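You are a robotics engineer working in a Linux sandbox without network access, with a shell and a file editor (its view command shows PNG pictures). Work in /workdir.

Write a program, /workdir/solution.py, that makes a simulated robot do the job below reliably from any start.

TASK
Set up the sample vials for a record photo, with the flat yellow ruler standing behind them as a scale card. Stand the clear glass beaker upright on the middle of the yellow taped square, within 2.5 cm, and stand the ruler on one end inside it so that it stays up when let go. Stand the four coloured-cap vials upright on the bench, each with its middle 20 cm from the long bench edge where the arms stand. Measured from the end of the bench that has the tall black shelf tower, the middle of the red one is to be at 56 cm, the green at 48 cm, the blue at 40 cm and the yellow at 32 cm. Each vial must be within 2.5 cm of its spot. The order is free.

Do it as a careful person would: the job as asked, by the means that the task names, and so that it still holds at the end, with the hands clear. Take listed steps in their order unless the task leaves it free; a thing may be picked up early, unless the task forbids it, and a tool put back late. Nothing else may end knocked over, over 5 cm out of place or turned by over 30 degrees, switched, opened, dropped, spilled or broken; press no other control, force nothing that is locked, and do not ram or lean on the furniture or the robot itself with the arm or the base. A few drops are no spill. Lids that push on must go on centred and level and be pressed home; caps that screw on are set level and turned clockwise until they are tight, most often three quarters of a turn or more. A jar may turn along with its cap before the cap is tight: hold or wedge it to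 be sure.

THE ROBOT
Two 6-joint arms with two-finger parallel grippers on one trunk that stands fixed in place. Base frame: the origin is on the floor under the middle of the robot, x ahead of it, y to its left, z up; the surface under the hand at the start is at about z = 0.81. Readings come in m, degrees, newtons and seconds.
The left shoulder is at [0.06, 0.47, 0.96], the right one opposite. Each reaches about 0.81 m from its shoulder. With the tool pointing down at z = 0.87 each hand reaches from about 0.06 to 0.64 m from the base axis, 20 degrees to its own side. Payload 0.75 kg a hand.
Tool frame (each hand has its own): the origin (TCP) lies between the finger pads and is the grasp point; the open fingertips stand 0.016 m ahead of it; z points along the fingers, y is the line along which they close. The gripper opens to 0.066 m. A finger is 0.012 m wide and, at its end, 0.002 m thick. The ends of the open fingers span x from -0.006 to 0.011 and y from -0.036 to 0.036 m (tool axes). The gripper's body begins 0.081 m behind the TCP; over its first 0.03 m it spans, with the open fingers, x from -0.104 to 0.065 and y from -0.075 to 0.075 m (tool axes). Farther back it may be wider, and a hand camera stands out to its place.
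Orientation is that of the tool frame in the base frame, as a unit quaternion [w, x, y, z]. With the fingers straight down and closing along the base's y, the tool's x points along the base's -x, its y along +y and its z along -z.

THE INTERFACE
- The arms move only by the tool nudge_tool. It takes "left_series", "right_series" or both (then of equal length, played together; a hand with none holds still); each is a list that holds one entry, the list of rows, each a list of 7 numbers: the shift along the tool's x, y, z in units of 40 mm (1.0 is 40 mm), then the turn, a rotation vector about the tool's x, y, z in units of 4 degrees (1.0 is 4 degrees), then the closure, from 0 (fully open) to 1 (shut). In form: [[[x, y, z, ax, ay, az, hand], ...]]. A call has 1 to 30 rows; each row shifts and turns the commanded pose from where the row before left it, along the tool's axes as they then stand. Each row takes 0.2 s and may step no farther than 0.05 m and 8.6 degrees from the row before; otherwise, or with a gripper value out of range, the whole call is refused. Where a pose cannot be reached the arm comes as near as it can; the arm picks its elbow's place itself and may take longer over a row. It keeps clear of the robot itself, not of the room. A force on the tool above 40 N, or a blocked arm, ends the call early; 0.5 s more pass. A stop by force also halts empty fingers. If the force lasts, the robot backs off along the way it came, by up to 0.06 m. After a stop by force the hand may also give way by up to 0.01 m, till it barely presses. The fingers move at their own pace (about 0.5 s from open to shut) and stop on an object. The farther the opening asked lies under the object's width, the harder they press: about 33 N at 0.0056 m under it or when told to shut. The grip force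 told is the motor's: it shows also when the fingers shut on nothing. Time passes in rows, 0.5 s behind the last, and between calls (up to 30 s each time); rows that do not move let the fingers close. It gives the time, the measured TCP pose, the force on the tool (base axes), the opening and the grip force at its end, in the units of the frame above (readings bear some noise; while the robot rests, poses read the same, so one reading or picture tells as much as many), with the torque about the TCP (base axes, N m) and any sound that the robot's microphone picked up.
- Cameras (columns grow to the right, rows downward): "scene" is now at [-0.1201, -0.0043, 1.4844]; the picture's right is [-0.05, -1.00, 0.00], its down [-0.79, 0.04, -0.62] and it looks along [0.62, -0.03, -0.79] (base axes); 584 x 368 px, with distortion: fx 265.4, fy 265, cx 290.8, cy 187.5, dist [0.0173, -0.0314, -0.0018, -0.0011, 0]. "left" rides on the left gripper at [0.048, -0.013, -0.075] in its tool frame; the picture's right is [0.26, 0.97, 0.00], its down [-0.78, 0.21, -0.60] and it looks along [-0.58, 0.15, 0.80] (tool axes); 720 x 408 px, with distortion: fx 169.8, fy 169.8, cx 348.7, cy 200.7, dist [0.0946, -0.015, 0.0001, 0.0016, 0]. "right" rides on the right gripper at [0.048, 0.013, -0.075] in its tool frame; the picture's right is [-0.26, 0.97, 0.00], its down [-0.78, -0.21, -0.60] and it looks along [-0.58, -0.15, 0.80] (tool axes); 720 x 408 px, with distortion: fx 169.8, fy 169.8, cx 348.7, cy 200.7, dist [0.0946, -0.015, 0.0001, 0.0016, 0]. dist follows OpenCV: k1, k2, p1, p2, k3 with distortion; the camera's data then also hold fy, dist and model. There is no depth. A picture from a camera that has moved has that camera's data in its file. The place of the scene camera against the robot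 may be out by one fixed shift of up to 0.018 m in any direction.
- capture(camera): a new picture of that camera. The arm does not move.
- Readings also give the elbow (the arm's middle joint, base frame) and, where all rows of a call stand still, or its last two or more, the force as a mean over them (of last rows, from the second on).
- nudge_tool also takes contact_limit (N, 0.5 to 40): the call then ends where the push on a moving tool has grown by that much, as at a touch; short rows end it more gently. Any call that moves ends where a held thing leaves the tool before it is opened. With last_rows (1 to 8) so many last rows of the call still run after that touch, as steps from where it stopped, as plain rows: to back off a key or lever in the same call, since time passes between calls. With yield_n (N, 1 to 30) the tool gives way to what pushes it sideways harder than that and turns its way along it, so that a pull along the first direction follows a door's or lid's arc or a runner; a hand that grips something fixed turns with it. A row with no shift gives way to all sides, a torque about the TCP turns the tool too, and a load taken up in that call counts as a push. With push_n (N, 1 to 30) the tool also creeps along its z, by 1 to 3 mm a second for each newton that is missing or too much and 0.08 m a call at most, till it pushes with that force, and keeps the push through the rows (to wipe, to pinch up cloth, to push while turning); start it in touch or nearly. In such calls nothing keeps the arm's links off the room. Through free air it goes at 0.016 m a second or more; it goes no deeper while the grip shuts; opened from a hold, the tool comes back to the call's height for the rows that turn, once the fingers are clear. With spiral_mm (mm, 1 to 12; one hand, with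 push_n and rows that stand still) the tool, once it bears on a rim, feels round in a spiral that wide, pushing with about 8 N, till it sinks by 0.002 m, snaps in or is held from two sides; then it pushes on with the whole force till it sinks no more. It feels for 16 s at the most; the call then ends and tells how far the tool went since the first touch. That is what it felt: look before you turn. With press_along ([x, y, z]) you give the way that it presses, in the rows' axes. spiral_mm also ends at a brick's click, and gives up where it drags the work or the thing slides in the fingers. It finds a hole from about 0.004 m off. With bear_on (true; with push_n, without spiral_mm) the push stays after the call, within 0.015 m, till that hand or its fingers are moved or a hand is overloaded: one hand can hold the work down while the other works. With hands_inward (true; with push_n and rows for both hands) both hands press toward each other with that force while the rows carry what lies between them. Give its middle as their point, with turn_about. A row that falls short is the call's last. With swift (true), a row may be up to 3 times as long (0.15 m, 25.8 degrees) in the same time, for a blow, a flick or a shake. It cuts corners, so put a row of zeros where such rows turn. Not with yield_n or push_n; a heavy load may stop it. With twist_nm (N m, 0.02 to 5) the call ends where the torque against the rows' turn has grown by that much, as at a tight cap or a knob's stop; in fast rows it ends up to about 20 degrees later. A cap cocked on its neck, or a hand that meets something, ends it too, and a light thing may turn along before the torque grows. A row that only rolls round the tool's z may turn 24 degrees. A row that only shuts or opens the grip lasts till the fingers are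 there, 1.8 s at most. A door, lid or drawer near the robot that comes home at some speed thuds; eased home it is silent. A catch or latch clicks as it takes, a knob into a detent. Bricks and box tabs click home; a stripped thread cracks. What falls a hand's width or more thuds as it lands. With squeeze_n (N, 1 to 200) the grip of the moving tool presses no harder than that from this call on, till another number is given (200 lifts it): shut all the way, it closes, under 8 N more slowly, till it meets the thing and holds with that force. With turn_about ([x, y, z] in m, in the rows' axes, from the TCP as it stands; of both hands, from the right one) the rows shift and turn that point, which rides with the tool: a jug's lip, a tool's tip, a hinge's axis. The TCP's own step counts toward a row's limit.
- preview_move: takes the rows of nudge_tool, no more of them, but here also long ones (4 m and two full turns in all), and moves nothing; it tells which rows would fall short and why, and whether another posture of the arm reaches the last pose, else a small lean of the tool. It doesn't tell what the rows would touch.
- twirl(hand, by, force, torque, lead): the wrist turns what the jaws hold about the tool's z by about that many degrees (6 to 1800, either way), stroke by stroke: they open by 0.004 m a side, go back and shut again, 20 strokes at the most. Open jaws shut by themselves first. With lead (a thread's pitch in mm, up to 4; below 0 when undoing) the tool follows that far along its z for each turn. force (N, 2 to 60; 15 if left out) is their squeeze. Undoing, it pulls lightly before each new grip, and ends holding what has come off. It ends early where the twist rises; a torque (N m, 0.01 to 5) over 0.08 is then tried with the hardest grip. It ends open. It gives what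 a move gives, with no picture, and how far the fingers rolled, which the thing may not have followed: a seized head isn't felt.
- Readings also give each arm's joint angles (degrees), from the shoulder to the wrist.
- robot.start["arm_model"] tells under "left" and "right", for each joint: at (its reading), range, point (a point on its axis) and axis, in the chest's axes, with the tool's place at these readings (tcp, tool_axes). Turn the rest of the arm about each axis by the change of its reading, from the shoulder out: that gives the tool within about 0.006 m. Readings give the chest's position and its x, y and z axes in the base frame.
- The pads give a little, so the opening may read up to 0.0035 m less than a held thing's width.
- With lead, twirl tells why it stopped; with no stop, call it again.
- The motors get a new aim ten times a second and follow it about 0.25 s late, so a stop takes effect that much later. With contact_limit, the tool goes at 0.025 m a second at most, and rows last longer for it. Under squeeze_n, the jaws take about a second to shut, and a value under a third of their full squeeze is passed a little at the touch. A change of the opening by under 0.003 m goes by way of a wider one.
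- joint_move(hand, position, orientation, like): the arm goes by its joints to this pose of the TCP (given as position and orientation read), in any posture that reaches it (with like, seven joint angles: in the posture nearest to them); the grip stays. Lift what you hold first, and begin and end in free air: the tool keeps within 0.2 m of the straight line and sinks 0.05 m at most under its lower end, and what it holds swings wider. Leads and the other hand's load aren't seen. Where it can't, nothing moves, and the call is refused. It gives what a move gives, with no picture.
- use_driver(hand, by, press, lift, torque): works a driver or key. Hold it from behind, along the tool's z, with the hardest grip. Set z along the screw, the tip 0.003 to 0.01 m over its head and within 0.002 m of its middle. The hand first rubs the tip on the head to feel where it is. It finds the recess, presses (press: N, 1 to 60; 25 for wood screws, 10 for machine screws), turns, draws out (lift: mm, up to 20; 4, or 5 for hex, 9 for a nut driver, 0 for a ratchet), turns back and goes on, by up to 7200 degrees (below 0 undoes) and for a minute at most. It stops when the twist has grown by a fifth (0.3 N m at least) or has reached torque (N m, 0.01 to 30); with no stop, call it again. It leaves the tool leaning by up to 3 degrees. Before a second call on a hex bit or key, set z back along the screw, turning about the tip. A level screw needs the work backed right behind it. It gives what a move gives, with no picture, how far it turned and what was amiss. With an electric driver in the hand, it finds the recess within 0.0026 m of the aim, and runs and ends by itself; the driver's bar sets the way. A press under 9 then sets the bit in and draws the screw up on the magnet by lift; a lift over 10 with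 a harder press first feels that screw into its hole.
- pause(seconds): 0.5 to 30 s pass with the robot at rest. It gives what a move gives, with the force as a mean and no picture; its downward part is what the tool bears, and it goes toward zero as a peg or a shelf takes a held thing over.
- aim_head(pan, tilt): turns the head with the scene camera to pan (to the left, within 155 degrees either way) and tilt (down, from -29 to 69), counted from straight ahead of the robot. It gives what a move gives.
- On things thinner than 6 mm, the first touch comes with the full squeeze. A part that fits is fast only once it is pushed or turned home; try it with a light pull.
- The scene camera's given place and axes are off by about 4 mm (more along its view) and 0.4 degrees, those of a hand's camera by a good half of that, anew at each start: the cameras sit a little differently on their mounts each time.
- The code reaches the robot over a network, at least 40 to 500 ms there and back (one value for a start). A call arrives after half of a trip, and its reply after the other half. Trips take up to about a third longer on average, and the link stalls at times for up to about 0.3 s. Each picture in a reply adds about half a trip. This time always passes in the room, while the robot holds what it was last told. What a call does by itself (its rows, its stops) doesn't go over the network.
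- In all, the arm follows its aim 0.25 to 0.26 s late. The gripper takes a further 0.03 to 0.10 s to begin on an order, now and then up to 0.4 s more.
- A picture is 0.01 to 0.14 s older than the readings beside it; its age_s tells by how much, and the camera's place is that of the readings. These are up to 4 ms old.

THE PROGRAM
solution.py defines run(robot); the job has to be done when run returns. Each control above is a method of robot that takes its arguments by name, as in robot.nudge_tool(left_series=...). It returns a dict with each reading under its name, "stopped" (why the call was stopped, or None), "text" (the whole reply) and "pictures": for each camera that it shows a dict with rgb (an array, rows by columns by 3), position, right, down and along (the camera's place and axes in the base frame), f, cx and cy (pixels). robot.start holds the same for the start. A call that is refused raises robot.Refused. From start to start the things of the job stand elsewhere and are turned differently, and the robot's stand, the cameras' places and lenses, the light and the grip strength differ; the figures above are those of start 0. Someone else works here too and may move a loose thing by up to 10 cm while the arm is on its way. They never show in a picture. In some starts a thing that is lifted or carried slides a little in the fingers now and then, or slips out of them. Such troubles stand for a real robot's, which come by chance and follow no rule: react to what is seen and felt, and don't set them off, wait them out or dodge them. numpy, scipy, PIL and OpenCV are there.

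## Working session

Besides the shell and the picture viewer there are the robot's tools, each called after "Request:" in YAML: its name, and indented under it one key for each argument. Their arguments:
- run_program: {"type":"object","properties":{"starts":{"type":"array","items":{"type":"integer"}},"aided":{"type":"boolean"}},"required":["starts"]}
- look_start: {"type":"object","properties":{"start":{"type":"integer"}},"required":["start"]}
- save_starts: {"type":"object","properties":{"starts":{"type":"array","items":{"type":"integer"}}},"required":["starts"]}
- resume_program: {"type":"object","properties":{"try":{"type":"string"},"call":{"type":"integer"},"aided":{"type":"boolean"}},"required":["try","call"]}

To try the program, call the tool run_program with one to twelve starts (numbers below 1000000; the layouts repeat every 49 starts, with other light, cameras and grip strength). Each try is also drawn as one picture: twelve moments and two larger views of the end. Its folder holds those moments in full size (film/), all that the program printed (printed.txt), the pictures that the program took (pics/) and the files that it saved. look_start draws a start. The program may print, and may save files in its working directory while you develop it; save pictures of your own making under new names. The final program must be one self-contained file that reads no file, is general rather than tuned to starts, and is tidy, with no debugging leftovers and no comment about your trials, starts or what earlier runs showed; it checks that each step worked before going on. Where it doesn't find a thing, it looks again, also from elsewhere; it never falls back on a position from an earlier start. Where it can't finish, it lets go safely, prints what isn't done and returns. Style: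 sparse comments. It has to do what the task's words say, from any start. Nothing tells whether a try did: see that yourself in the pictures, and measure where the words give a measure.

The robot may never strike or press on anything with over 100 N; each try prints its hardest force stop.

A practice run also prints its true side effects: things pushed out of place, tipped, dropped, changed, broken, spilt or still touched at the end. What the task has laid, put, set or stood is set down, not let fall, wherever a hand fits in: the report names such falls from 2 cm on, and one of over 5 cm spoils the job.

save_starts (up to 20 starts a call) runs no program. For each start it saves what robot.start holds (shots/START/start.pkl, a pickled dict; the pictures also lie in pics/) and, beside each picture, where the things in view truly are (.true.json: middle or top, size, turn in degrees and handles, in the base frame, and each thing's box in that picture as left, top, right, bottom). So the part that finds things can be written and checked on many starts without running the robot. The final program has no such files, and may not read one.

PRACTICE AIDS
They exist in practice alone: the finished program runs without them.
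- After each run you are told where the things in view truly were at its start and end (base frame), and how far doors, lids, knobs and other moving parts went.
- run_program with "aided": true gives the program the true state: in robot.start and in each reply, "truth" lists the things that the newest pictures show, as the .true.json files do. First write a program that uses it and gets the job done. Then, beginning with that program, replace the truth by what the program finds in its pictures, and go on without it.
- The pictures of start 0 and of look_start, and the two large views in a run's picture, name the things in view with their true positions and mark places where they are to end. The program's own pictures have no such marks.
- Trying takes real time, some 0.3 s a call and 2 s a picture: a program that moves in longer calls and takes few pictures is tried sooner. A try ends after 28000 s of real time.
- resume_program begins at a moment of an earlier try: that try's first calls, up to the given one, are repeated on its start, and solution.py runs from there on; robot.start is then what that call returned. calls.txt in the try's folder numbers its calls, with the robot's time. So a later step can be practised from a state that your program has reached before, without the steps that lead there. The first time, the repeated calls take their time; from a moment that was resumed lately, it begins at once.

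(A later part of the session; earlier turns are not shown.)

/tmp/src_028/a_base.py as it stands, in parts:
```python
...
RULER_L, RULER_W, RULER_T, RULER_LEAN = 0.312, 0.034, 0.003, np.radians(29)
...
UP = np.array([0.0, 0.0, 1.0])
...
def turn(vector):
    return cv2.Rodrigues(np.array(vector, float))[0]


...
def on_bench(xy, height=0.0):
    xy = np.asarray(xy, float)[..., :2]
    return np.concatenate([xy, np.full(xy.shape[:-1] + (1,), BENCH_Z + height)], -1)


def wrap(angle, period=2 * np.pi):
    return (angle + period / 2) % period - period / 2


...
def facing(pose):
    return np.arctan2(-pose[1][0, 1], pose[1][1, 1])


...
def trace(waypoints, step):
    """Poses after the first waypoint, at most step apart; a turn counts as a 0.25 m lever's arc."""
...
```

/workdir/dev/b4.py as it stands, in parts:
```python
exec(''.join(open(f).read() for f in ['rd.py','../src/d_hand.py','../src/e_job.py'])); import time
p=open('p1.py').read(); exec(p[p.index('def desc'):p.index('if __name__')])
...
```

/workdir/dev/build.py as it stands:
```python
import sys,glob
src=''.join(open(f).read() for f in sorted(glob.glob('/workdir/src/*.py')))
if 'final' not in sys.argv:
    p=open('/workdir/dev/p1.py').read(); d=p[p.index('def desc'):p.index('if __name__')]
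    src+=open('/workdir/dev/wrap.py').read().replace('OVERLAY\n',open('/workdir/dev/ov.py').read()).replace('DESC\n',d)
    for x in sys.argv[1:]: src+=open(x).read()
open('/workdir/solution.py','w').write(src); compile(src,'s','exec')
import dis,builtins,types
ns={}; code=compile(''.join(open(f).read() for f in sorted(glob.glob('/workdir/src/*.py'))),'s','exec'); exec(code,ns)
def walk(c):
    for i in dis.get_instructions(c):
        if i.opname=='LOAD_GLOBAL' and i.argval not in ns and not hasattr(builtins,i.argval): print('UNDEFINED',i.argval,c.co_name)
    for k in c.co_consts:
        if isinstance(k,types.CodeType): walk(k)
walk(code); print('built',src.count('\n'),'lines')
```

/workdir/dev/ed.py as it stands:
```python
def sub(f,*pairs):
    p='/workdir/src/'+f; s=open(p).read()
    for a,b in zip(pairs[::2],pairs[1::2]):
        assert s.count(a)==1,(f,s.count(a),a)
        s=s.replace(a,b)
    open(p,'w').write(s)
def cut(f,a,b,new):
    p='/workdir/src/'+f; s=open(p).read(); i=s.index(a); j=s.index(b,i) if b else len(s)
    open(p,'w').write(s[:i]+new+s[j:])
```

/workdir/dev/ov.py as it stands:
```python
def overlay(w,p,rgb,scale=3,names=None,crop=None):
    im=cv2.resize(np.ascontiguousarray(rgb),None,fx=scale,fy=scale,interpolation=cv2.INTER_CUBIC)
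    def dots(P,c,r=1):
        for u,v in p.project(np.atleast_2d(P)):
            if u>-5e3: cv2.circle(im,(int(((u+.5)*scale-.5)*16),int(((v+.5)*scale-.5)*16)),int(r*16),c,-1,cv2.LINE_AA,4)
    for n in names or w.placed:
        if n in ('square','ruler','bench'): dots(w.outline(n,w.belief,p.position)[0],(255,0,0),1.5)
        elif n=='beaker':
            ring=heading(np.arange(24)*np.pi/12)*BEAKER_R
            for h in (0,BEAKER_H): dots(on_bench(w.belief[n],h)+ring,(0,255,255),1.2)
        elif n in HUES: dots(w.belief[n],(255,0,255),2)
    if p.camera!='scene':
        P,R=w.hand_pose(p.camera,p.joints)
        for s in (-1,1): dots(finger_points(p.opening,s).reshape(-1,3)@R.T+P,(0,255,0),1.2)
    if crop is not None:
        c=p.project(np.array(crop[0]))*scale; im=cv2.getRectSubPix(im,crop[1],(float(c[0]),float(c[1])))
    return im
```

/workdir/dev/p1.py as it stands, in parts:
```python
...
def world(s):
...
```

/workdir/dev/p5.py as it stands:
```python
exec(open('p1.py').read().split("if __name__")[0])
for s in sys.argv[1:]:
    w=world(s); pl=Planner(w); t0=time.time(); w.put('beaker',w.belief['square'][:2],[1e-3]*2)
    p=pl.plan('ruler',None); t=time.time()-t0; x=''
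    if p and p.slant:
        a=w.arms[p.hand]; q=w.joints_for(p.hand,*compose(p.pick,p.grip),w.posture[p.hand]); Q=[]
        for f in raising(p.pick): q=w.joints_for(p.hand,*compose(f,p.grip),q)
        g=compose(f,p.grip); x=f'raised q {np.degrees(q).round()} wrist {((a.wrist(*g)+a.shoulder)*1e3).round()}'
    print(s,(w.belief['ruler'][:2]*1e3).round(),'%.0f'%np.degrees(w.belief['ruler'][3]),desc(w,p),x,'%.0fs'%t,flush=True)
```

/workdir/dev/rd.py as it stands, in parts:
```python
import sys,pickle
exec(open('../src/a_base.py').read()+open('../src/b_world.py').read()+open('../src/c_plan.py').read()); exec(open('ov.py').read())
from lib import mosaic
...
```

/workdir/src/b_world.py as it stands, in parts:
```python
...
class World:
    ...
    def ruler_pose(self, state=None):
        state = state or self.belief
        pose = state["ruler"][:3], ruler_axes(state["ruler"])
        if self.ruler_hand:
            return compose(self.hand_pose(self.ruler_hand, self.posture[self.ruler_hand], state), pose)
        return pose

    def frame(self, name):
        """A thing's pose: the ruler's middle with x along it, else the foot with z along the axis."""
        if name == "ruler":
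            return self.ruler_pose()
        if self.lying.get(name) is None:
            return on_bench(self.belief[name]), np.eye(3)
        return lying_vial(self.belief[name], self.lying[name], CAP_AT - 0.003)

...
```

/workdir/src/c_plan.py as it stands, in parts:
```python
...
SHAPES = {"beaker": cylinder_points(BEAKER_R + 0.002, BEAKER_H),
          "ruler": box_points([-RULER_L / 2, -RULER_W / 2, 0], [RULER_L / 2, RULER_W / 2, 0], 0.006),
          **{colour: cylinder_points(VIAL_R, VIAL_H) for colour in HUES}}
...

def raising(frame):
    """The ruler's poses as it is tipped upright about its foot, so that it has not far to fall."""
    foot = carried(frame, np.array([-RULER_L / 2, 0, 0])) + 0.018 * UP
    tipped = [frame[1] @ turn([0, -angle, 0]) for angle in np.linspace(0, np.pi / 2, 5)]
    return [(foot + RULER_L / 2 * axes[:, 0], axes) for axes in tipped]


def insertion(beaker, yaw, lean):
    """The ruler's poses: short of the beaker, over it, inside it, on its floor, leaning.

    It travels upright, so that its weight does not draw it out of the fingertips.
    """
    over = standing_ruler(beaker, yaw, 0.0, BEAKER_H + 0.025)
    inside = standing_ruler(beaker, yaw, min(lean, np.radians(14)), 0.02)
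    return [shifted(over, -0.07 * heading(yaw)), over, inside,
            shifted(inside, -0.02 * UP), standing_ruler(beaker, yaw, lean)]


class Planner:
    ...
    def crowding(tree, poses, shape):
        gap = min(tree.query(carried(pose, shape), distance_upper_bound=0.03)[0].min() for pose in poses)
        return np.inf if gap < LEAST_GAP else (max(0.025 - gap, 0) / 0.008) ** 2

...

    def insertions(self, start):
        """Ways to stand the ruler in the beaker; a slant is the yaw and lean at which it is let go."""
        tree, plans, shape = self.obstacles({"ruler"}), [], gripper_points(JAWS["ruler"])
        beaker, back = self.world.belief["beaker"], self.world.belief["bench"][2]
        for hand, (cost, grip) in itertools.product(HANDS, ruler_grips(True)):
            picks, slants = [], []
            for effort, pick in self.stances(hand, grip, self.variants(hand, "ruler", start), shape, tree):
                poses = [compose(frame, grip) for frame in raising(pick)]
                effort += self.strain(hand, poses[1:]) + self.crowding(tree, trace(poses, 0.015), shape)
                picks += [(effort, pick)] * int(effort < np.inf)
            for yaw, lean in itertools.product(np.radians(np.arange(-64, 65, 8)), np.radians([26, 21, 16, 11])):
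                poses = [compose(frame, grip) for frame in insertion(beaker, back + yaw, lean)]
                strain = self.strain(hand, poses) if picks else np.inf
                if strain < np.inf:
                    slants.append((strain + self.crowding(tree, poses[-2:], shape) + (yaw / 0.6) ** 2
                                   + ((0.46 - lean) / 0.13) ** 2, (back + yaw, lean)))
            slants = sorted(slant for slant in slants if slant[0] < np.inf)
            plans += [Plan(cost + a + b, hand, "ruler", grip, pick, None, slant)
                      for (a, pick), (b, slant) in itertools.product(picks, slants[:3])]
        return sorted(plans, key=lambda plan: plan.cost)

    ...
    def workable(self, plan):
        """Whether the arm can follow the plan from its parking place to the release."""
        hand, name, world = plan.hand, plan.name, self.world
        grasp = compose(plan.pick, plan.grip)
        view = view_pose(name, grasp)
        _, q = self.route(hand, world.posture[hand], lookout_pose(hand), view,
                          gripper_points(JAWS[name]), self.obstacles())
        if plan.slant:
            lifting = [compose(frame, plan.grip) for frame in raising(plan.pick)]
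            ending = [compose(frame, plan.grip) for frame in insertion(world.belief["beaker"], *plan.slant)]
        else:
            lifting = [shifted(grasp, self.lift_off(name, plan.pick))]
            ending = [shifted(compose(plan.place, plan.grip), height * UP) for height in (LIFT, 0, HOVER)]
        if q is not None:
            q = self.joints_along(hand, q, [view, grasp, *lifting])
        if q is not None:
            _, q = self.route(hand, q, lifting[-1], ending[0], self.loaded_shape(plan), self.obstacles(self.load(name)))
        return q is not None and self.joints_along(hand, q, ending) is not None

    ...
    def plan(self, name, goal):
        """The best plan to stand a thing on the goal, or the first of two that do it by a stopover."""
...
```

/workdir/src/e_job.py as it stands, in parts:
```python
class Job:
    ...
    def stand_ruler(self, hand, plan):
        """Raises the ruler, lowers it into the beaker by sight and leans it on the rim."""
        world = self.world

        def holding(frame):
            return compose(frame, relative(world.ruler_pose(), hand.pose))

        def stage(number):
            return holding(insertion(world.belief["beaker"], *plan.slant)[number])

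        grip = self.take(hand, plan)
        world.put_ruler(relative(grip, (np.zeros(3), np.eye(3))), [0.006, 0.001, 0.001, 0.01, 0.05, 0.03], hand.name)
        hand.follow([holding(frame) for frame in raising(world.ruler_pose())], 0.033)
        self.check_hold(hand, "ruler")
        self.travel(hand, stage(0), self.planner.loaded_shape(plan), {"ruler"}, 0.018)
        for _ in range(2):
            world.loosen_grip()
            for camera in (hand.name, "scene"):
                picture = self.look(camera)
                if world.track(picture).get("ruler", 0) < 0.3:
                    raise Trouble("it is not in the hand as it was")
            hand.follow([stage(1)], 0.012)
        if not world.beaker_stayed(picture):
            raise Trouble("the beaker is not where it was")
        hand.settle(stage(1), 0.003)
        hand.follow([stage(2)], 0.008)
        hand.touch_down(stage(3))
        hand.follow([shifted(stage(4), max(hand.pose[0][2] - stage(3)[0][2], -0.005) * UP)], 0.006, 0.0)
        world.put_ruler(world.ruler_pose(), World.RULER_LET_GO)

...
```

View /workdir/runs/029_start104/film.png

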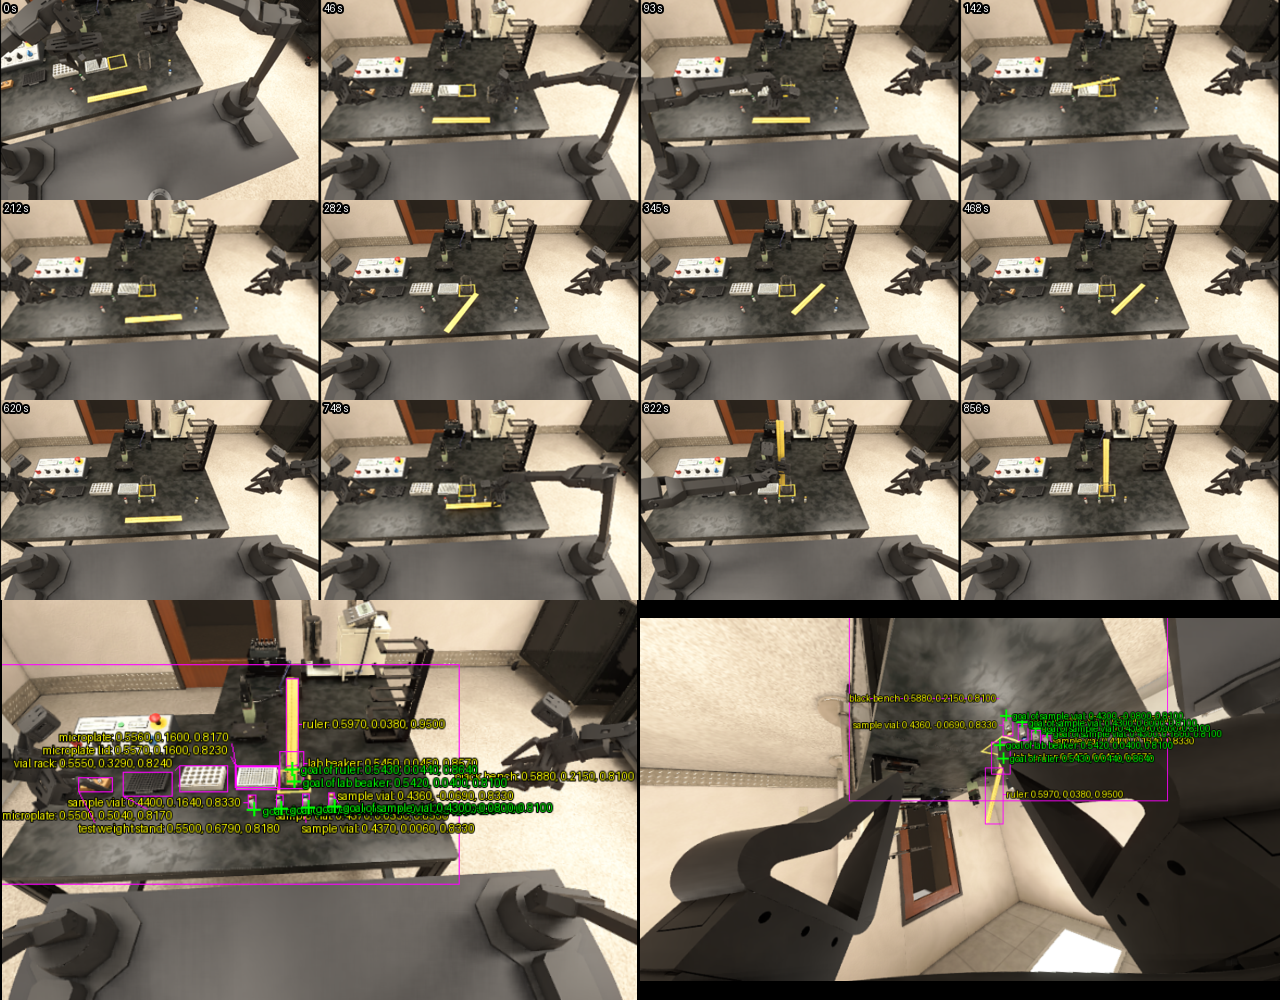

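```bash
cd /workdir/runs; sed -n '/PLAN ru:r c5.2/,$p' 029_start104/trace.txt | grep -v 'see \|^      T $' | cut -c1-190; echo ======; sed -n '/PLAN ru:l c5.7/,/PLAN NONE/p' 029_start110/trace.txt | grep -v 'see \|^      T $' | cut -c1-190; ls 029_start104; cat 029_start104/printed.txt
```

```text
PLAN ru:r c5.2 t20 y42 r449 y30 r440
  #259 r to [ 392. -121.  912.] err [-0.3  0.2  1.8] rot 0.6 F [ 1.  1. -0.] w 66.0 (0.03, 0.3)
  #261 r jaws 0.056 -> 56.2 0.1 [ 391.5 -120.1  914.2]
  #262 r to [ 392. -104.  882.] err [-1.  -0.3  1.6] rot 0.1 F [-6. -3. -3.] w 56.2 (0.015, 0.3)
  #264 r to [ 392. -104.  872.] err [-0.3 -1.   1.3] rot 0.1 F [-9. -8. -2.] w 56.2 (0.008, 0.7)
  #265 r to [ 392. -104.  839.] err [-0.3  0.8  0.8] rot 0.1 F [-9. -7. -3.] w 56.2 (0.008, 0.3)
  #267 r to [ 392. -104.  837.] err [ 0.8  0.7 -0.2] rot 0.1 F [ 0.  0. -2.] w 56.2 (0.008, 0.7)
  #268 r to [ 392. -104.  821.] err [ 2.1  0.9 11. ] rot 1.0 F [ 2. -3. 13.] w 56.8 (0.005, 0.0)
  #269 r jaws 0.0 -> 32.4 31.7 [ 393.9 -102.7  832.3]
  #270 r to [ 394. -103.  857.] err [ 0.5 -0.  -0.4] rot 0.3 F [ 3.  4. -1.] w 32.4 (0.008, 0.3)
  #271 r to [313. -45. 852.] err [-0.9 -1.9 -0.3] rot 0.2 F [-7. -7. -3.] w 32.4 (0.015, 0.3)
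      T ruler[312  58 830]t1
  #273 r to [313. -45. 842.] err [-0.1  1.3  0. ] rot 0.6 F [4. 8. 0.] w 32.4 (0.008, 0.7)
  #274 r to [313. -45. 821.] err [ 1.1  3.6 10.9] rot 1.0 F [ 0. -0.  7.] w 32.4 (0.005, 0.0)
  #275 r jaws 0.056 -> 56.0 0.0 [313.8 -42.1 831.7]
  #276 r to [313. -63. 888.] err [ 0.8 -1.2 -0.8] rot 0.3 F [ 2.  2. -0.] w 56.0 (0.008, 0.3)
  #277 r to [ 300. -410. 1070.] err [ 0.7  0.8 -2.4] rot 0.3 F [ 3.  2. -3.] w 56.0 (0.03, 0.3)
  #279 r jaws 0.066 -> 66.1 0.1 [ 299.6 -411.6 1067.6]
SURVEY t=771 bea[544.  41.] ben[ 233. -393.] blu[438.   6.] gre[439.  85.] red[442. 163.] rul[315.  63. 812.] squ[543.  39.] yel[437. -69.] ruler [89.6  0.   0. ] benchyaw -0.3
PLAN ru:l c1.0 t4 y-32 r472 ins-16/26
  #283 l to [315.  68. 911.] err [1.7 0.9 0.8] rot 0.2 F [ 4. -6.  2.] w 65.9 (0.03, 0.3)
  #285 l jaws 0.056 -> 55.7 0.1 [316.4  68.5 911.7]
  #286 l to [314.  64. 881.] err [ 0.1 -0.2 -1.4] rot 0.2 F [ 1. -1. -3.] w 55.7 (0.015, 0.3)
  #288 l to [313.  64. 871.] err [-0.5 -0.  -0.4] rot 0.2 F [-4.  7. -3.] w 55.7 (0.008, 0.7)
  #289 l to [313.  64. 838.] err [-1.4 -0.6  0.3] rot 0.1 F [-7. 10. -3.] w 55.7 (0.008, 0.3)
  #291 l to [314.  64. 836.] err [-0.5 -0.9  0.1] rot 0.1 F [-2.  3. -2.] w 55.7 (0.008, 0.7)
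  #292 l to [314.  64. 820.] err [-0.5 -0.6  7.9] rot 0.8 F [-9. 12.  9.] w 55.0 (0.005, 0.0)
  #293 l jaws 0.0 -> 32.6 32.3 [313.3  61.8 828.1]
  #294 l to [313.  62. 853.] err [ 0.6 -1.   2.2] rot 0.4 F [ 4. -6. -1.] w 32.6 (0.008, 0.3)
  #296 l to [ 489.   57. 1089.] err [-2.2 -0.9 -1.3] rot 0.8 F [-2.  2. -1.] w 32.6 (0.018, 0.3)
      T ruler[ 502   52 1082]t77
      T ruler[ 502   52 1082]t77
  #299 l to [ 555.   36. 1089.] err [-0.9  0.2 -3.3] rot 0.5 F [-2.  4. -4.] w 32.6 (0.012, 0.3)
      T ruler[ 572   34 1082]t78
      T ruler[ 572   34 1083]t78
  #302 l to [ 555.   36. 1088.] err [-0.2 -0.4 -0.4] rot 0.4 F [ 0.  0. -0.] w 32.6 (0.012, 0.3)
  #303 l to [557.  35. 986.] err [-0.1  0.4 -3.3] rot 0.1 F [ 0.  1. -2.] w 32.6 (0.008, 0.3)
  #304 l to [557.  35. 960.] err [-0.6  0.2  6.8] rot 0.5 F [-3.  4.  3.] w 32.8 (0.005, 0.0)
  #305 l to [572.  31. 960.] err [-0.4 -0.6 -0.5] rot 0.2 F [-2.  3. -2.] w 32.8 (0.006, 0.0)
  #306 l jaws 0.056 -> 55.8 0.1 [571.2  30.  960.3]
  #307 l to [517.  45. 982.] err [-1.1 -1.1 -4.1] rot 0.1 F [ 1.  0. -3.] w 55.8 (0.008, 0.3)
  #308 l to [ 300.  410. 1070.] err [ 0.8 -0.9  0.9] rot 0.5 F [ 5. -1.  0.] w 55.8 (0.03, 0.3)
  #310 l jaws 0.066 -> 65.9 0.0 [ 300.4  411.3 1071.3]
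      T ruler[597  38 950]t60
      T ruler[597  38 950]t60
      T ruler[597  38 950]t60
SURVEY t=854 bea[547.  43.] ben[ 233. -393.] blu[438.   6.] gre[438.  84.] red[442. 163.] rul[598.  36. 950.] squ[543.  39.] yel[437. -69.] ruler [ -7.7 -60.   -4.5] benchyaw -0.3
PLAN NONE
PRINT everything is in place
======
PLAN ru:l c5.7 t12 y30 r498 ins-0/26
  #194 l to [476. 157. 912.] err [-0.9 -0.8 -2. ] rot 0.3 F [ 2. -3. -3.] w 66.0 (0.03, 0.3)
      T ruler[491 158 811]t180
  #196 l jaws 0.056 -> 55.9 0.1 [476.  155.4 911.3]
  #197 l to [486. 156. 882.] err [-0.2  1.4 -3.5] rot 0.5 F [-5.  5. -6.] w 55.9 (0.015, 0.3)
      T ruler[491 158 811]t180
  #199 l to [486. 157. 872.] err [ 0.3 -0.1 -1. ] rot 0.1 F [ 9. -6. -2.] w 55.9 (0.008, 0.7)
  #200 l to [486. 157. 839.] err [ 1.1 -1.4  4.6] rot 0.5 F [-3.  2. -1.] w 55.9 (0.008, 0.3)
      T ruler[491 158 811]t180
  #202 l to [486. 157. 837.] err [ 2.6 -2.1  7.2] rot 1.1 F [10. -9.  5.] w 56.1 (0.008, 0.7)
  #203 l to [486. 157. 837.] err [ 2.1 -1.6  7. ] rot 1.0 F [ 7. -6.  6.] w 56.2 (0.008, 0.7)
  #204 l to [486. 157. 837.] err [ 2.2 -1.   6.8] rot 0.7 F [-4.  4.  5.] w 55.9 (0.008, 0.7)
  #205 l to [486. 157. 837.] err [ 2.7 -1.   6.6] rot 0.8 F [-5.  3.  7.] w 55.9 (0.008, 0.7)
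  #206 l to [486. 157. 821.] err [ 7.9 -4.9 22.6] rot 3.0 F [-2.  1. 13.] w 55.5 (0.005, 0.0)
  #207 l jaws 0.0 -> 0.0 19.9 [493.9 151.4 841.6]
PRINT ruler: the left hand has no proper hold of it
  #208 l jaws 0.056 -> 56.1 0.0 [493.7 151.6 842.1]
  #209 l to [479. 155. 900.] err [ 0.2 -0.3  2.1] rot 0.3 F [ 1. -0. -1.] w 56.1 (0.008, 0.3)
  #210 l to [ 300.  410. 1070.] err [-0.7 -0.  -1.8] rot 0.3 F [ 7. -1.  2.] w 56.1 (0.03, 0.3)
  #212 l jaws 0.066 -> 66.0 0.0 [ 299.5  410.7 1068.3]
      T ruler[490 153 811]t180
      T ruler[490 153 811]t180
      T ruler[490 153 811]t180
SURVEY t=594 bea[544.  84.] ben[ 231. -344.] blu[436.  56.] gre[391. 295.] red[436. 218.] rul[488. 151. 812.] squ[539.  88.] yel[435. -19.] ruler [173.9   0.   -0. ] benchyaw -0.3
PLAN ru:l c5.6 t12 y31 r500 ins-0/26
  #216 l to [475. 152. 912.] err [-1.8 -0.4 -1. ] rot 0.3 F [-7.  6. -5.] w 66.0 (0.03, 0.3)
      T ruler[490 153 811]t180
  #218 l jaws 0.056 -> 55.9 0.2 [473.4 152.6 912.2]
  #219 l to [485. 152. 882.] err [-0.  -0.6 -0.2] rot 0.3 F [ 4. -4. -1.] w 55.9 (0.015, 0.3)
      T ruler[490 153 811]t180
  #221 l to [485. 153. 872.] err [-0.7  0.6 -2.7] rot 0.2 F [ 5. -3. -2.] w 55.9 (0.008, 0.7)
  #222 l to [485. 153. 839.] err [-1.   1.5 -0.4] rot 0.3 F [-4.  3. -3.] w 55.9 (0.008, 0.3)
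      T ruler[490 153 811]t180
  #224 l to [485. 154. 837.] err [0.5 0.2 0.6] rot 0.1 F [ 1. -0. -3.] w 55.9 (0.008, 0.7)
  #225 l to [485. 154. 821.] err [ 1.1 -1.2  8. ] rot 0.6 F [ 7. -6.  6.] w 55.0 (0.005, 0.0)
  #226 l jaws 0.0 -> 32.8 26.6 [484.9 152.5 829.4]
  #227 l to [485. 153. 854.] err [ 0.3 -1.7  4.1] rot 0.5 F [-11.   9.  -2.] w 32.8 (0.008, 0.3)
PRINT ruler: the left hand has no clear way
  #228 l to [485. 153. 842.] err [-0.1  0.4 -0.5] rot 0.1 F [ 4. -4. -2.] w 32.8 (0.022, 0.3)
  #229 l to [486. 152. 823.] err [ 0.9 -1.7  5.8] rot 0.6 F [-11.   9.   0.] w 32.8 (0.005, 0.0)
  #230 l jaws 0.056 -> 55.9 0.1 [487.4 150.8 829.3]
  #231 l to [474. 153. 888.] err [ 3.  -2.5  2.3] rot 0.6 F [ 9. -8.  1.] w 55.9 (0.008, 0.3)
  #232 l to [ 300.  410. 1070.] err [ 0.7 -0.6 -1.3] rot 0.4 F [ 5. -2. -0.] w 55.9 (0.03, 0.3)
  #234 l jaws 0.066 -> 65.7 0.0 [ 299.1  410.5 1068. ]
      T ruler[492 152 811]t180
      T ruler[492 152 811]t180
      T ruler[492 152 811]t180
SURVEY t=656 bea[544.  85.] ben[ 231. -344.] blu[436.  56.] gre[391. 295.] red[436. 218.] rul[489. 150. 812.] squ[539.  87.] yel[435. -19.] ruler [173.4   0.   -0. ] benchyaw -0.3
PLAN NONE
calls.txt
film
film.png
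log.pkl
ov004_scene.jpg
ov005_right.jpg
ov006_left.jpg
ov007_scene.jpg
ov008_right.jpg
ov009_left.jpg
ov011_right.jpg
ov014_right.jpg
ov017_right.jpg
ov021_right.jpg
ov030_scene.jpg
ov031_right.jpg
ov032_left.jpg
ov034_left.jpg
ov037_left.jpg
ov040_left.jpg
ov055_scene.jpg
ov056_right.jpg
ov057_left.jpg
ov059_left.jpg
ov062_left.jpg
ov065_left.jpg
ov072_left.jpg
ov080_scene.jpg
ov081_right.jpg
ov082_left.jpg
ov084_left.jpg
ov087_left.jpg
ov090_left.jpg
ov105_scene.jpg
ov106_right.jpg
ov107_left.jpg
ov109_left.jpg
ov112_left.jpg
ov115_left.jpg
ov128_scene.jpg
ov129_right.jpg
ov130_left.jpg
ov132_right.jpg
ov135_right.jpg
ov138_right.jpg
ov142_right.jpg
ov151_scene.jpg
ov152_right.jpg
ov153_left.jpg
ov155_left.jpg
ov158_left.jpg
ov161_left.jpg
ov165_left.jpg
ov173_scene.jpg
ov174_right.jpg
ov175_left.jpg
ov177_left.jpg
ov180_left.jpg
ov183_left.jpg
ov188_left.jpg
ov196_scene.jpg
ov197_right.jpg
ov198_left.jpg
ov200_right.jpg
ov203_right.jpg
ov206_right.jpg
ov212_right.jpg
ov220_scene.jpg
ov221_right.jpg
ov222_left.jpg
ov224_right.jpg
ov227_right.jpg
ov230_right.jpg
ov235_right.jpg
ov243_scene.jpg
ov244_right.jpg
ov245_left.jpg
ov247_left.jpg
ov250_left.jpg
ov256_scene.jpg
ov257_right.jpg
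ov258_left.jpg
ov260_right.jpg
ov263_right.jpg
ov266_right.jpg
ov272_right.jpg
ov280_scene.jpg
ov281_right.jpg
ov282_left.jpg
ov284_left.jpg
ov287_left.jpg
ov290_left.jpg
ov297_left.jpg
ov298_scene.jpg
ov300_left.jpg
ov301_scene.jpg
ov311_scene.jpg
ov312_right.jpg
ov313_left.jpg
pics
printed.txt
solution.py
trace.txt
ruler: dropped
ruler: dropped
ruler: dropped
ruler: it is not where it was
everything is in place
```

```bash
cd /workdir/dev; python3 - <<'E'
from ed import *
cut('c_plan.py','def raising(frame)','def insertion(beaker','')
sub('c_plan.py','''    def insertions(self, start):''','''    def raising(self, hand, frame):
        """The ruler's poses as it is tipped upright with its foot low, so that it has not far to fall.

        It first swings past the arm's own plane, in which the wrist would become singular.
        """
        onward = np.array([max(self.world.belief["bench"][0] + 0.125 - frame[0][0], 0), 0, 0])
        azimuth = self.world.arms[hand].azimuth(frame[0] + onward)
        swing = wrap(azimuth - 0.25 * np.sign(azimuth) - facing(frame))
        return [(on_bench(frame[0] + share * onward, 0.018 + RULER_L / 2 * np.sin(pitch)),
                 turn(UP * (facing(frame) + share * swing)) @ turn([0, -pitch, 0]))
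                for share, pitch in zip((0, 1, 1, 1), np.radians([0, 25, 55, 90]))]

    def insertions(self, start):''',
'for frame in raising(pick)]','for frame in self.raising(hand, pick)]',
'for frame in raising(plan.pick)]','for frame in self.raising(hand, plan.pick)]',
'''self.crowding(tree, trace(poses, 0.015), shape)
''','''self.crowding(tree, trace(poses, 0.015), shape)
                effort += self.crowding(tree, trace(self.raising(hand, pick), 0.015)[2:], SHAPES["ruler"])
''')
sub('e_job.py','in raising(world.ruler_pose())]','in self.planner.raising(hand.name, world.ruler_pose())]')
E
sed -i 's/in raising(p.pick)/in pl.raising(p.hand,p.pick)/' p5.py
timeout 560 python3 p5.py 0 1 2 3 4 5 6 7 8 9 > /tmp/a.txt & timeout 560 python3 p5.py 10 11 12 13 14 15 16 17 18 19 > /tmp/b.txt; wait; cat /tmp/a.txt /tmp/b.txt
```

```text
0 [388. -49.] 92 ru:r c2.3 t8 y40 r515 ins8/26 raised q [  61.   24.  125. -155.   69.  167.] wrist [ 220. -179.  954.] 1s
1 [342.  14.] 100 ru:l c3.6 t8 y-22 r512 ins-24/21 raised q [  66.   25.  123. -155.   68.  167.] wrist [199. 159. 954.] 1s
2 [301. 104.] -90 ru:l c1.3 t4 y-33 r431 ins-16/26 raised q [  63.   14.  139. -153.   70.  168.] wrist [184. 232. 969.] 1s
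3 [380.  -7.] -83 ru:r c7.5 t12 y42 r534 ins24/21 raised q [  61.   31.  114. -157.   70.  167.] wrist [ 241. -140.  939.] 1s
4 [349. -81.] 91 ru:r c2.2 t4 y38 r477 ins24/21 raised q [  63.   16.  135. -153.   68.  167.] wrist [ 187. -214.  969.] 1s
5 [330.  94.] 85 ru:l c0.9 t0 y-41 r468 ins-8/26 raised q [  63.   12.  137. -151.   62.  165.] wrist [185. 225. 984.] 1s
6 [313.  72.] 87 ru:l c1.4 t4 y-36 r464 ins-16/26 raised q [  64.   17.  133. -153.   67.  167.] wrist [189. 207. 969.] 1s
7 [305.  13.] 108 ru:l c3.0 t8 y-10 r493 ins-24/21 raised q [  66.   25.  123. -155.   68.  167.] wrist [199. 158. 954.] 1s
8 [343.  55.] -94 ru:l c3.1 t4 y-38 r495 ins-24/21 raised q [  65.   18.  130. -153.   66.  166.] wrist [192. 193. 969.] 1s
9 [341.  -8.] -107 ru:r c3.2 t8 y14 r516 ins24/21 raised q [  66.   25.  122. -155.   68.  167.] wrist [ 200. -153.  954.] 1s
10 [321.  59.] 92 ru:l c2.9 t4 y-30 r478 ins-24/21 raised q [  64.   18.  131. -153.   66.  167.] wrist [191. 197. 969.] 1s
11 [ 336. -241.] -85 ru:r c0.8 t0 y55 r365 ins0/26 raised q [  56.   -0.  158. -146.   71.  167.] wrist [ 158. -326.  984.] 1s
12 [287.  63.] 106 ru:l c0.7 t0 y-13 r471 ins-8/26 raised q [  64.   15.  132. -151.   60.  165.] wrist [190. 200. 984.] 1s
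13 [308.  91.] 91 ru:l c1.3 t4 y-32 r445 ins-16/26 raised q [  63.   15.  137. -153.   69.  167.] wrist [186. 222. 969.] 1s
14 [328.  19.] -105 ru:l c3.7 t8 y-46 r508 ins-24/21 raised q [  66.   24.  124. -155.   69.  167.] wrist [198. 163. 954.] 1s
15 [340.  40.] -90 ru:l c1.7 t4 y-33 r505 ins-16/26 raised q [  65.   20.  128. -153.   64.  166.] wrist [194. 181. 969.] 1s
16 [318.  29.] -63 ru:l c1.4 t4 y-3 r500 ins-16/26 raised q [  66.   21.  126. -153.   63.  166.] wrist [196. 172. 969.] 1s
17 [288.  83.] 82 ru:l c1.4 t4 y-39 r442 ins-16/26 raised q [  63.   16.  135. -153.   68.  167.] wrist [187. 216. 969.] 1s
18 [279.  44.] -87 ru:l c2.9 t4 y-24 r470 ins-24/21 raised q [  65.   19.  129. -153.   65.  166.] wrist [193. 184. 969.] 1s
19 [312.  77.] 62 ru:l c1.8 t4 y-61 r464 ins-16/26 raised q [  64.   16.  134. -153.   68.  167.] wrist [188. 211. 969.] 1s
```

```bash
cd /workdir/dev; grep -h 'PLAN ru' ../runs/029*/trace.txt | head -20 | cut -c6-; sed -i 's/azimuth - 0.25 \* np.sign/azimuth - 0.45 * np.sign/' ../src/c_plan.py; python3 p5.py 0 1 2 3 4 5 7 9 11 12 18
```

```text
ru:l c0.4 t0 y-41 r474 ins-8/26
ru:l c2.4 t8 y-28 r459 ins-0/26
ru:l c1.1 t8 y-11 r434 ins-0/26
ru:l c1.1 t4 y-36 r465 ins-16/26
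ru:l c8.7 t32 y-50 r531 y-36 r364
ru:l c2.0 t8 y-28 r512 ins-16/26
ru:l c1.4 t8 y19 r493 ins-16/26
ru:r c6.8 t8 y-85 r554 y28 r512
ru:l c1.9 t8 y-30 r509 ins-16/26
ru:r c5.2 t20 y42 r449 y30 r440
ru:l c1.0 t4 y-32 r472 ins-16/26
ru:l c3.3 t8 y-10 r495 ins-24/21
ru:l c3.8 t4 y-39 r498 ins-24/21
ru:r c2.6 t8 y14 r513 ins24/26
ru:l c3.4 t4 y-31 r476 ins-24/21
ru:l c4.8 t12 y-23 r511 ins-32/21
ru:l c3.5 t8 y-4 r501 ins-32/21
ru:l c0.1 t0 y-13 r470 ins-8/26
ru:l c1.4 t4 y-20 r520 ins-8/26
ru:l c1.3 t4 y46 r511 ins-8/26
0 [388. -49.] 92 ru:r c2.1 t8 y40 r515 ins8/26 raised q [  67.   26.  120. -137.   72.  157.] wrist [ 197. -143.  954.] 1s
1 [342.  14.] 100 ru:l c3.3 t8 y-22 r512 ins-24/21 raised q [  72.   27.  118. -137.   71.  157.] wrist [173. 125. 954.] 1s
2 [301. 104.] -90 ru:l c1.0 t4 y-33 r431 ins-16/26 raised q [  70.   17.  133. -133.   73.  159.] wrist [162. 196. 969.] 1s
3 [380.  -7.] -83 ru:r c7.4 t12 y42 r534 ins24/21 raised q [  67.   34.  109. -140.   73.  156.] wrist [ 218. -104.  939.] 1s
4 [349. -81.] 91 ru:r c1.8 t4 y38 r477 ins24/21 raised q [  70.   19.  130. -134.   71.  158.] wrist [ 164. -178.  969.] 1s
5 [330.  94.] 85 ru:l c0.4 t0 y-41 r468 ins-8/26 raised q [  70.   15.  132. -131.   67.  155.] wrist [163. 188. 984.] 1s
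7 [305.  13.] 108 ru:l c2.7 t4 y-10 r508 ins-24/21 raised q [  72.   25.  118. -135.   66.  154.] wrist [172. 124. 969.] 1s
9 [341.  -8.] -107 ru:r c2.9 t8 y14 r516 ins24/21 raised q [  72.   28.  116. -137.   71.  156.] wrist [ 174. -120.  954.] 1s
11 [ 336. -241.] -85 ru:r c0.6 t0 y55 r365 ins0/26 raised q [  65.    3.  152. -124.   75.  160.] wrist [ 145. -286.  984.] 1s
12 [287.  63.] 106 ru:l c0.1 t0 y-13 r471 ins-8/26 raised q [  71.   18.  127. -132.   64.  154.] wrist [166. 165. 984.] 1s
18 [279.  44.] -87 ru:l c2.4 t4 y-24 r470 ins-24/21 raised q [  71.   22.  123. -134.   69.  156.] wrist [169. 149. 969.] 1s
```

```bash
cd /workdir/dev; cat > x12.py <<'E'

Job.ORDER=('beaker','ruler')
E
python3 build.py x12.py
```

```text
built 1741 lines
```

Request:
run_program:
  starts: [103,58,52,14,109,116]
  aided: true

```text
start 103: the program ran to its end; ended at 295 s after 118 calls; force stops 0; side effects: none; picture: runs/032_start103/film.png
truly, at the start (base frame, m): sample vial middle [0.399, 0.301, 0.833], turned -89.0 degrees; black bench top [0.588, 0.265, 0.81], turned -90.0 degrees; sample vial middle [0.483, 0.277, 0.833], turned -168.0 degrees; lab beaker middle [0.579, -0.147, 0.857], turned -131.0 degrees; yellow taped square top [0.542, 0.09, 0.81], turned -90.0 degrees; ruler middle [0.33, 0.094, 0.811], turned 85.0 degrees; sample vial middle [0.396, -0.155, 0.833], turned -166.0 degrees; sample vial middle [0.458, -0.157, 0.833], turned -140.0 degrees; microplate lid middle [0.588, 0.24, 0.823], turned -90.0 degrees; microplate middle [0.588, 0.24, 0.817], turned -90.0 degrees
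truly, at the end (base frame, m): sample vial middle [0.399, 0.301, 0.833], turned -89.0 degrees; black bench top [0.588, 0.265, 0.81], turned -90.0 degrees; sample vial middle [0.483, 0.277, 0.833], turned -168.0 degrees; lab beaker middle [0.533, 0.093, 0.857], turned -93.0 degrees; yellow taped square top [0.542, 0.09, 0.81], turned -90.0 degrees; ruler middle [0.584, 0.092, 0.951], turned -179.0 degrees; sample vial middle [0.396, -0.155, 0.833], turned -166.0 degrees; sample vial middle [0.458, -0.157, 0.833], turned -140.0 degrees; vial rack middle [0.601, 0.41, 0.824], turned -90.0 degrees; microplate lid middle [0.588, 0.24, 0.823], turned -90.0 degrees; microplate middle [0.588, 0.24, 0.817], turned -90.0 degrees; microplate middle [0.596, 0.585, 0.817], turned -88.0 degrees
truly, parts that move: front clamp jaw slides from -1 (shut) to 3 (open) mm: -1.1 at the start, -1.1 to -1.1 on the way, -1.1 at the end; rear clamp jaw slides from -1 (shut) to 3 (open) mm: -1.1 at the start, -1.1 to -1.1 on the way, -1.1 at the end
ruler: it is not in the hand as it was
everything is in place

start 58: the program ran to its end; ended at 202 s after 78 calls; force stops 0; side effects: none; picture: runs/032_start58/film.png
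truly, at the start (base frame, m): sample vial middle [0.412, 0.223, 0.833], turned -15.0 degrees; black bench top [0.588, 0.165, 0.81], turned -90.0 degrees; sample vial middle [0.464, 0.208, 0.833], turned -66.0 degrees; lab beaker middle [0.493, -0.164, 0.857], turned 84.0 degrees; yellow taped square top [0.542, -0.01, 0.81], turned -90.0 degrees; ruler middle [0.341, -0.008, 0.811], turned -107.0 degrees; sample vial middle [0.402, -0.254, 0.833], turned -3.0 degrees; sample vial middle [0.485, -0.276, 0.833], turned -23.0 degrees; microplate lid middle [0.571, 0.14, 0.823], turned -90.0 degrees; microplate middle [0.571, 0.14, 0.817], turned -90.0 degrees
truly, at the end (base frame, m): sample vial middle [0.412, 0.223, 0.833], turned -15.0 degrees; black bench top [0.588, 0.165, 0.81], turned -90.0 degrees; sample vial middle [0.464, 0.208, 0.833], turned -66.0 degrees; lab beaker middle [0.543, -0.011, 0.857], turned 83.0 degrees; yellow taped square top [0.542, -0.01, 0.81], turned -90.0 degrees; ruler middle [0.591, 0.01, 0.951], turned -158.0 degrees; sample vial middle [0.402, -0.254, 0.833], turned -3.0 degrees; sample vial middle [0.485, -0.276, 0.833], turned -23.0 degrees; microplate middle [0.579, 0.485, 0.817], turned -88.0 degrees; vial rack middle [0.584, 0.31, 0.824], turned -90.0 degrees; twenty gram test weight middle [0.579, 0.626, 0.827], turned -90.0 degrees; fifty gram test weight middle [0.579, 0.657, 0.831], turned -90.0 degrees
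truly, parts that move: front clamp jaw slides from -1 (shut) to 3 (open) mm: -1.1 at the start, -1.1 to -1.1 on the way, -1.1 at the end; rear clamp jaw slides from -1 (shut) to 3 (open) mm: -1.1 at the start, -1.1 to -1.1 on the way, -1.1 at the end
ruler: it is not where it was
everything is in place

start 52: the program ran to its end; ended at 342 s after 143 calls; force stops 0; side effects: none; picture: runs/032_start52/film.png
truly, at the start (base frame, m): sample vial middle [0.472, 0.241, 0.833], turned 31.0 degrees; black bench top [0.638, 0.165, 0.81], turned -90.0 degrees; sample vial middle [0.554, 0.215, 0.833], turned 8.0 degrees; lab beaker middle [0.699, -0.184, 0.857], turned -77.0 degrees; yellow taped square top [0.592, -0.01, 0.81], turned -90.0 degrees; ruler middle [0.38, -0.007, 0.811], turned -83.0 degrees; sample vial middle [0.453, -0.269, 0.833], turned -53.0 degrees; sample vial middle [0.525, -0.264, 0.833], turned -60.0 degrees
truly, at the end (base frame, m): sample vial middle [0.472, 0.241, 0.833], turned 31.0 degrees; black bench top [0.638, 0.165, 0.81], turned -90.0 degrees; sample vial middle [0.554, 0.215, 0.833], turned 8.0 degrees; lab beaker middle [0.589, -0.013, 0.857], turned 19.0 degrees; yellow taped square top [0.592, -0.01, 0.81], turned -90.0 degrees; ruler middle [0.638, 0.007, 0.951], turned -158.0 degrees; sample vial middle [0.453, -0.269, 0.833], turned -53.0 degrees; sample vial middle [0.525, -0.264, 0.833], turned -60.0 degrees; microplate middle [0.657, 0.485, 0.817], turned -88.0 degrees
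truly, parts that move: front clamp jaw slides from -1 (shut) to 3 (open) mm: -1.1 at the start, -1.1 to -1.1 on the way, -1.1 at the end; rear clamp jaw slides from -1 (shut) to 3 (open) mm: -1.1 at the start, -1.1 to -1.1 on the way, -1.1 at the end
beaker: the right arm was stopped: stopped in row 9 (right hand): the held thing left the tool; the commanded pose is now the measured one
ruler: the right arm was stopped: stopped in row 17 (right hand): the held thing left the tool; the commanded pose is now the measured one
ruler: the right arm was stopped: stopped in row 18 (right hand): the held thing left the tool; the commanded pose is now the measured one
everything is in place

start 14: the program ran to its end; ended at 146 s after 61 calls; force stops 0; side effects: none; picture: runs/032_start14/film.png
truly, at the start (base frame, m): sample vial middle [0.424, 0.185, 0.833], turned 17.0 degrees; black bench top [0.588, 0.165, 0.81], turned -90.0 degrees; sample vial middle [0.487, 0.149, 0.833], turned 153.0 degrees; lab beaker middle [0.601, -0.265, 0.857], turned 146.0 degrees; yellow taped square top [0.542, -0.01, 0.81], turned -90.0 degrees; ruler middle [0.328, 0.019, 0.811], turned -105.0 degrees; sample vial middle [0.385, -0.295, 0.833], turned 115.0 degrees; sample vial middle [0.458, -0.267, 0.833], turned -27.0 degrees; microplate lid middle [0.585, 0.14, 0.823], turned -90.0 degrees; microplate middle [0.585, 0.14, 0.817], turned -90.0 degrees
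truly, at the end (base frame, m): sample vial middle [0.424, 0.185, 0.833], turned 17.0 degrees; black bench top [0.588, 0.165, 0.81], turned -90.0 degrees; sample vial middle [0.487, 0.149, 0.833], turned 153.0 degrees; lab beaker middle [0.545, -0.009, 0.857], turned 172.0 degrees; yellow taped square top [0.542, -0.01, 0.81], turned -90.0 degrees; ruler middle [0.589, -0.032, 0.951], turned -28.0 degrees; sample vial middle [0.385, -0.295, 0.833], turned 115.0 degrees; sample vial middle [0.458, -0.267, 0.833], turned -27.0 degrees; microplate middle [0.593, 0.485, 0.817], turned -88.0 degrees; vial rack middle [0.598, 0.31, 0.824], turned -90.0 degrees; twenty gram test weight middle [0.593, 0.626, 0.827], turned -90.0 degrees
truly, parts that move: front clamp jaw slides from -1 (shut) to 3 (open) mm: -1.1 at the start, -1.1 to -1.1 on the way, -1.1 at the end; rear clamp jaw slides from -1 (shut) to 3 (open) mm: -1.1 at the start, -1.1 to -1.1 on the way, -1.1 at the end
everything is in place

start 109: the program ran to its end; ended at 146 s after 62 calls; force stops 0; side effects: none; picture: runs/032_start109/film.png
truly, at the start (base frame, m): sample vial middle [0.427, 0.046, 0.833], turned 111.0 degrees; black bench top [0.588, 0.015, 0.81], turned -90.0 degrees; sample vial middle [0.496, 0.038, 0.833], turned 172.0 degrees; lab beaker middle [0.707, -0.234, 0.857], turned 55.0 degrees; yellow taped square top [0.542, -0.16, 0.81], turned -90.0 degrees; ruler middle [0.336, -0.241, 0.811], turned -85.0 degrees; sample vial middle [0.404, -0.378, 0.833], turned 61.0 degrees; sample vial middle [0.486, -0.378, 0.833], turned 44.0 degrees
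truly, at the end (base frame, m): sample vial middle [0.427, 0.046, 0.833], turned 111.0 degrees; black bench top [0.588, 0.015, 0.81], turned -90.0 degrees; sample vial middle [0.496, 0.038, 0.833], turned 172.0 degrees; lab beaker middle [0.544, -0.157, 0.857], turned 81.0 degrees; yellow taped square top [0.542, -0.16, 0.81], turned -90.0 degrees; ruler middle [0.595, -0.156, 0.952], turned 180.0 degrees; sample vial middle [0.404, -0.378, 0.833], turned 61.0 degrees; sample vial middle [0.486, -0.378, 0.833], turned 44.0 degrees; twenty gram test weight middle [0.612, 0.476, 0.827], turned -90.0 degrees; fifty gram test weight middle [0.612, 0.507, 0.831], turned -90.0 degrees; microplate middle [0.612, 0.335, 0.817], turned -88.0 degrees; hundred gram test weight middle [0.612, 0.542, 0.835], turned -90.0 degrees; test weight stand middle [0.612, 0.51, 0.818], turned -90.0 degrees
truly, parts that move: front clamp jaw slides from -1 (shut) to 3 (open) mm: -1.1 at the start, -1.1 to -1.1 on the way, -1.1 at the end; rear clamp jaw slides from -1 (shut) to 3 (open) mm: -1.1 at the start, -1.1 to -1.1 on the way, -1.1 at the end
everything is in place

start 116: the program ran to its end; ended at 299 s after 119 calls; force stops 0; side effects: none; picture: runs/032_start116/film.png
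truly, at the start (base frame, m): sample vial middle [0.362, 0.244, 0.833], turned -164.0 degrees; black bench top [0.588, 0.165, 0.81], turned -90.0 degrees; sample vial middle [0.42, 0.219, 0.833], turned -121.0 degrees; lab beaker middle [0.633, -0.205, 0.857], turned 176.0 degrees; yellow taped square top [0.542, -0.01, 0.81], turned -90.0 degrees; ruler middle [0.279, 0.044, 0.811], turned -87.0 degrees; sample vial middle [0.343, -0.259, 0.833], turned 29.0 degrees; sample vial middle [0.387, -0.253, 0.833], turned -54.0 degrees; microplate lid middle [0.521, 0.14, 0.823], turned -90.0 degrees; microplate middle [0.521, 0.14, 0.817], turned -90.0 degrees; vial rack middle [0.534, 0.31, 0.824], turned -90.0 degrees
truly, at the end (base frame, m): sample vial middle [0.362, 0.244, 0.833], turned -164.0 degrees; black bench top [0.588, 0.165, 0.81], turned -90.0 degrees; sample vial middle [0.42, 0.219, 0.833], turned -121.0 degrees; lab beaker middle [0.545, -0.017, 0.857], turned -166.0 degrees; yellow taped square top [0.542, -0.01, 0.81], turned -90.0 degrees; ruler middle [0.596, -0.031, 0.95], turned -16.0 degrees; sample vial middle [0.343, -0.259, 0.833], turned 29.0 degrees; sample vial middle [0.387, -0.253, 0.833], turned -54.0 degrees; microplate middle [0.529, 0.485, 0.817], turned -88.0 degrees; vial rack middle [0.534, 0.31, 0.824], turned -90.0 degrees; twenty gram test weight middle [0.529, 0.626, 0.827], turned -90.0 degrees; fifty gram test weight middle [0.529, 0.657, 0.831], turned -90.0 degrees; microplate lid middle [0.521, 0.14, 0.823], turned -90.0 degrees; test weight stand middle [0.529, 0.66, 0.818], turned -90.0 degrees; microplate middle [0.521, 0.14, 0.817], turned -90.0 degrees
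truly, parts that move: front clamp jaw slides from -1 (shut) to 3 (open) mm: -1.1 at the start, -1.1 to -1.1 on the way, -1.1 at the end; rear clamp jaw slides from -1 (shut) to 3 (open) mm: -1.1 at the start, -1.1 to -1.1 on the way, -1.1 at the end
ruler: it is not in the hand as it was
ruler: it is not in the hand as it was
everything is in place
```

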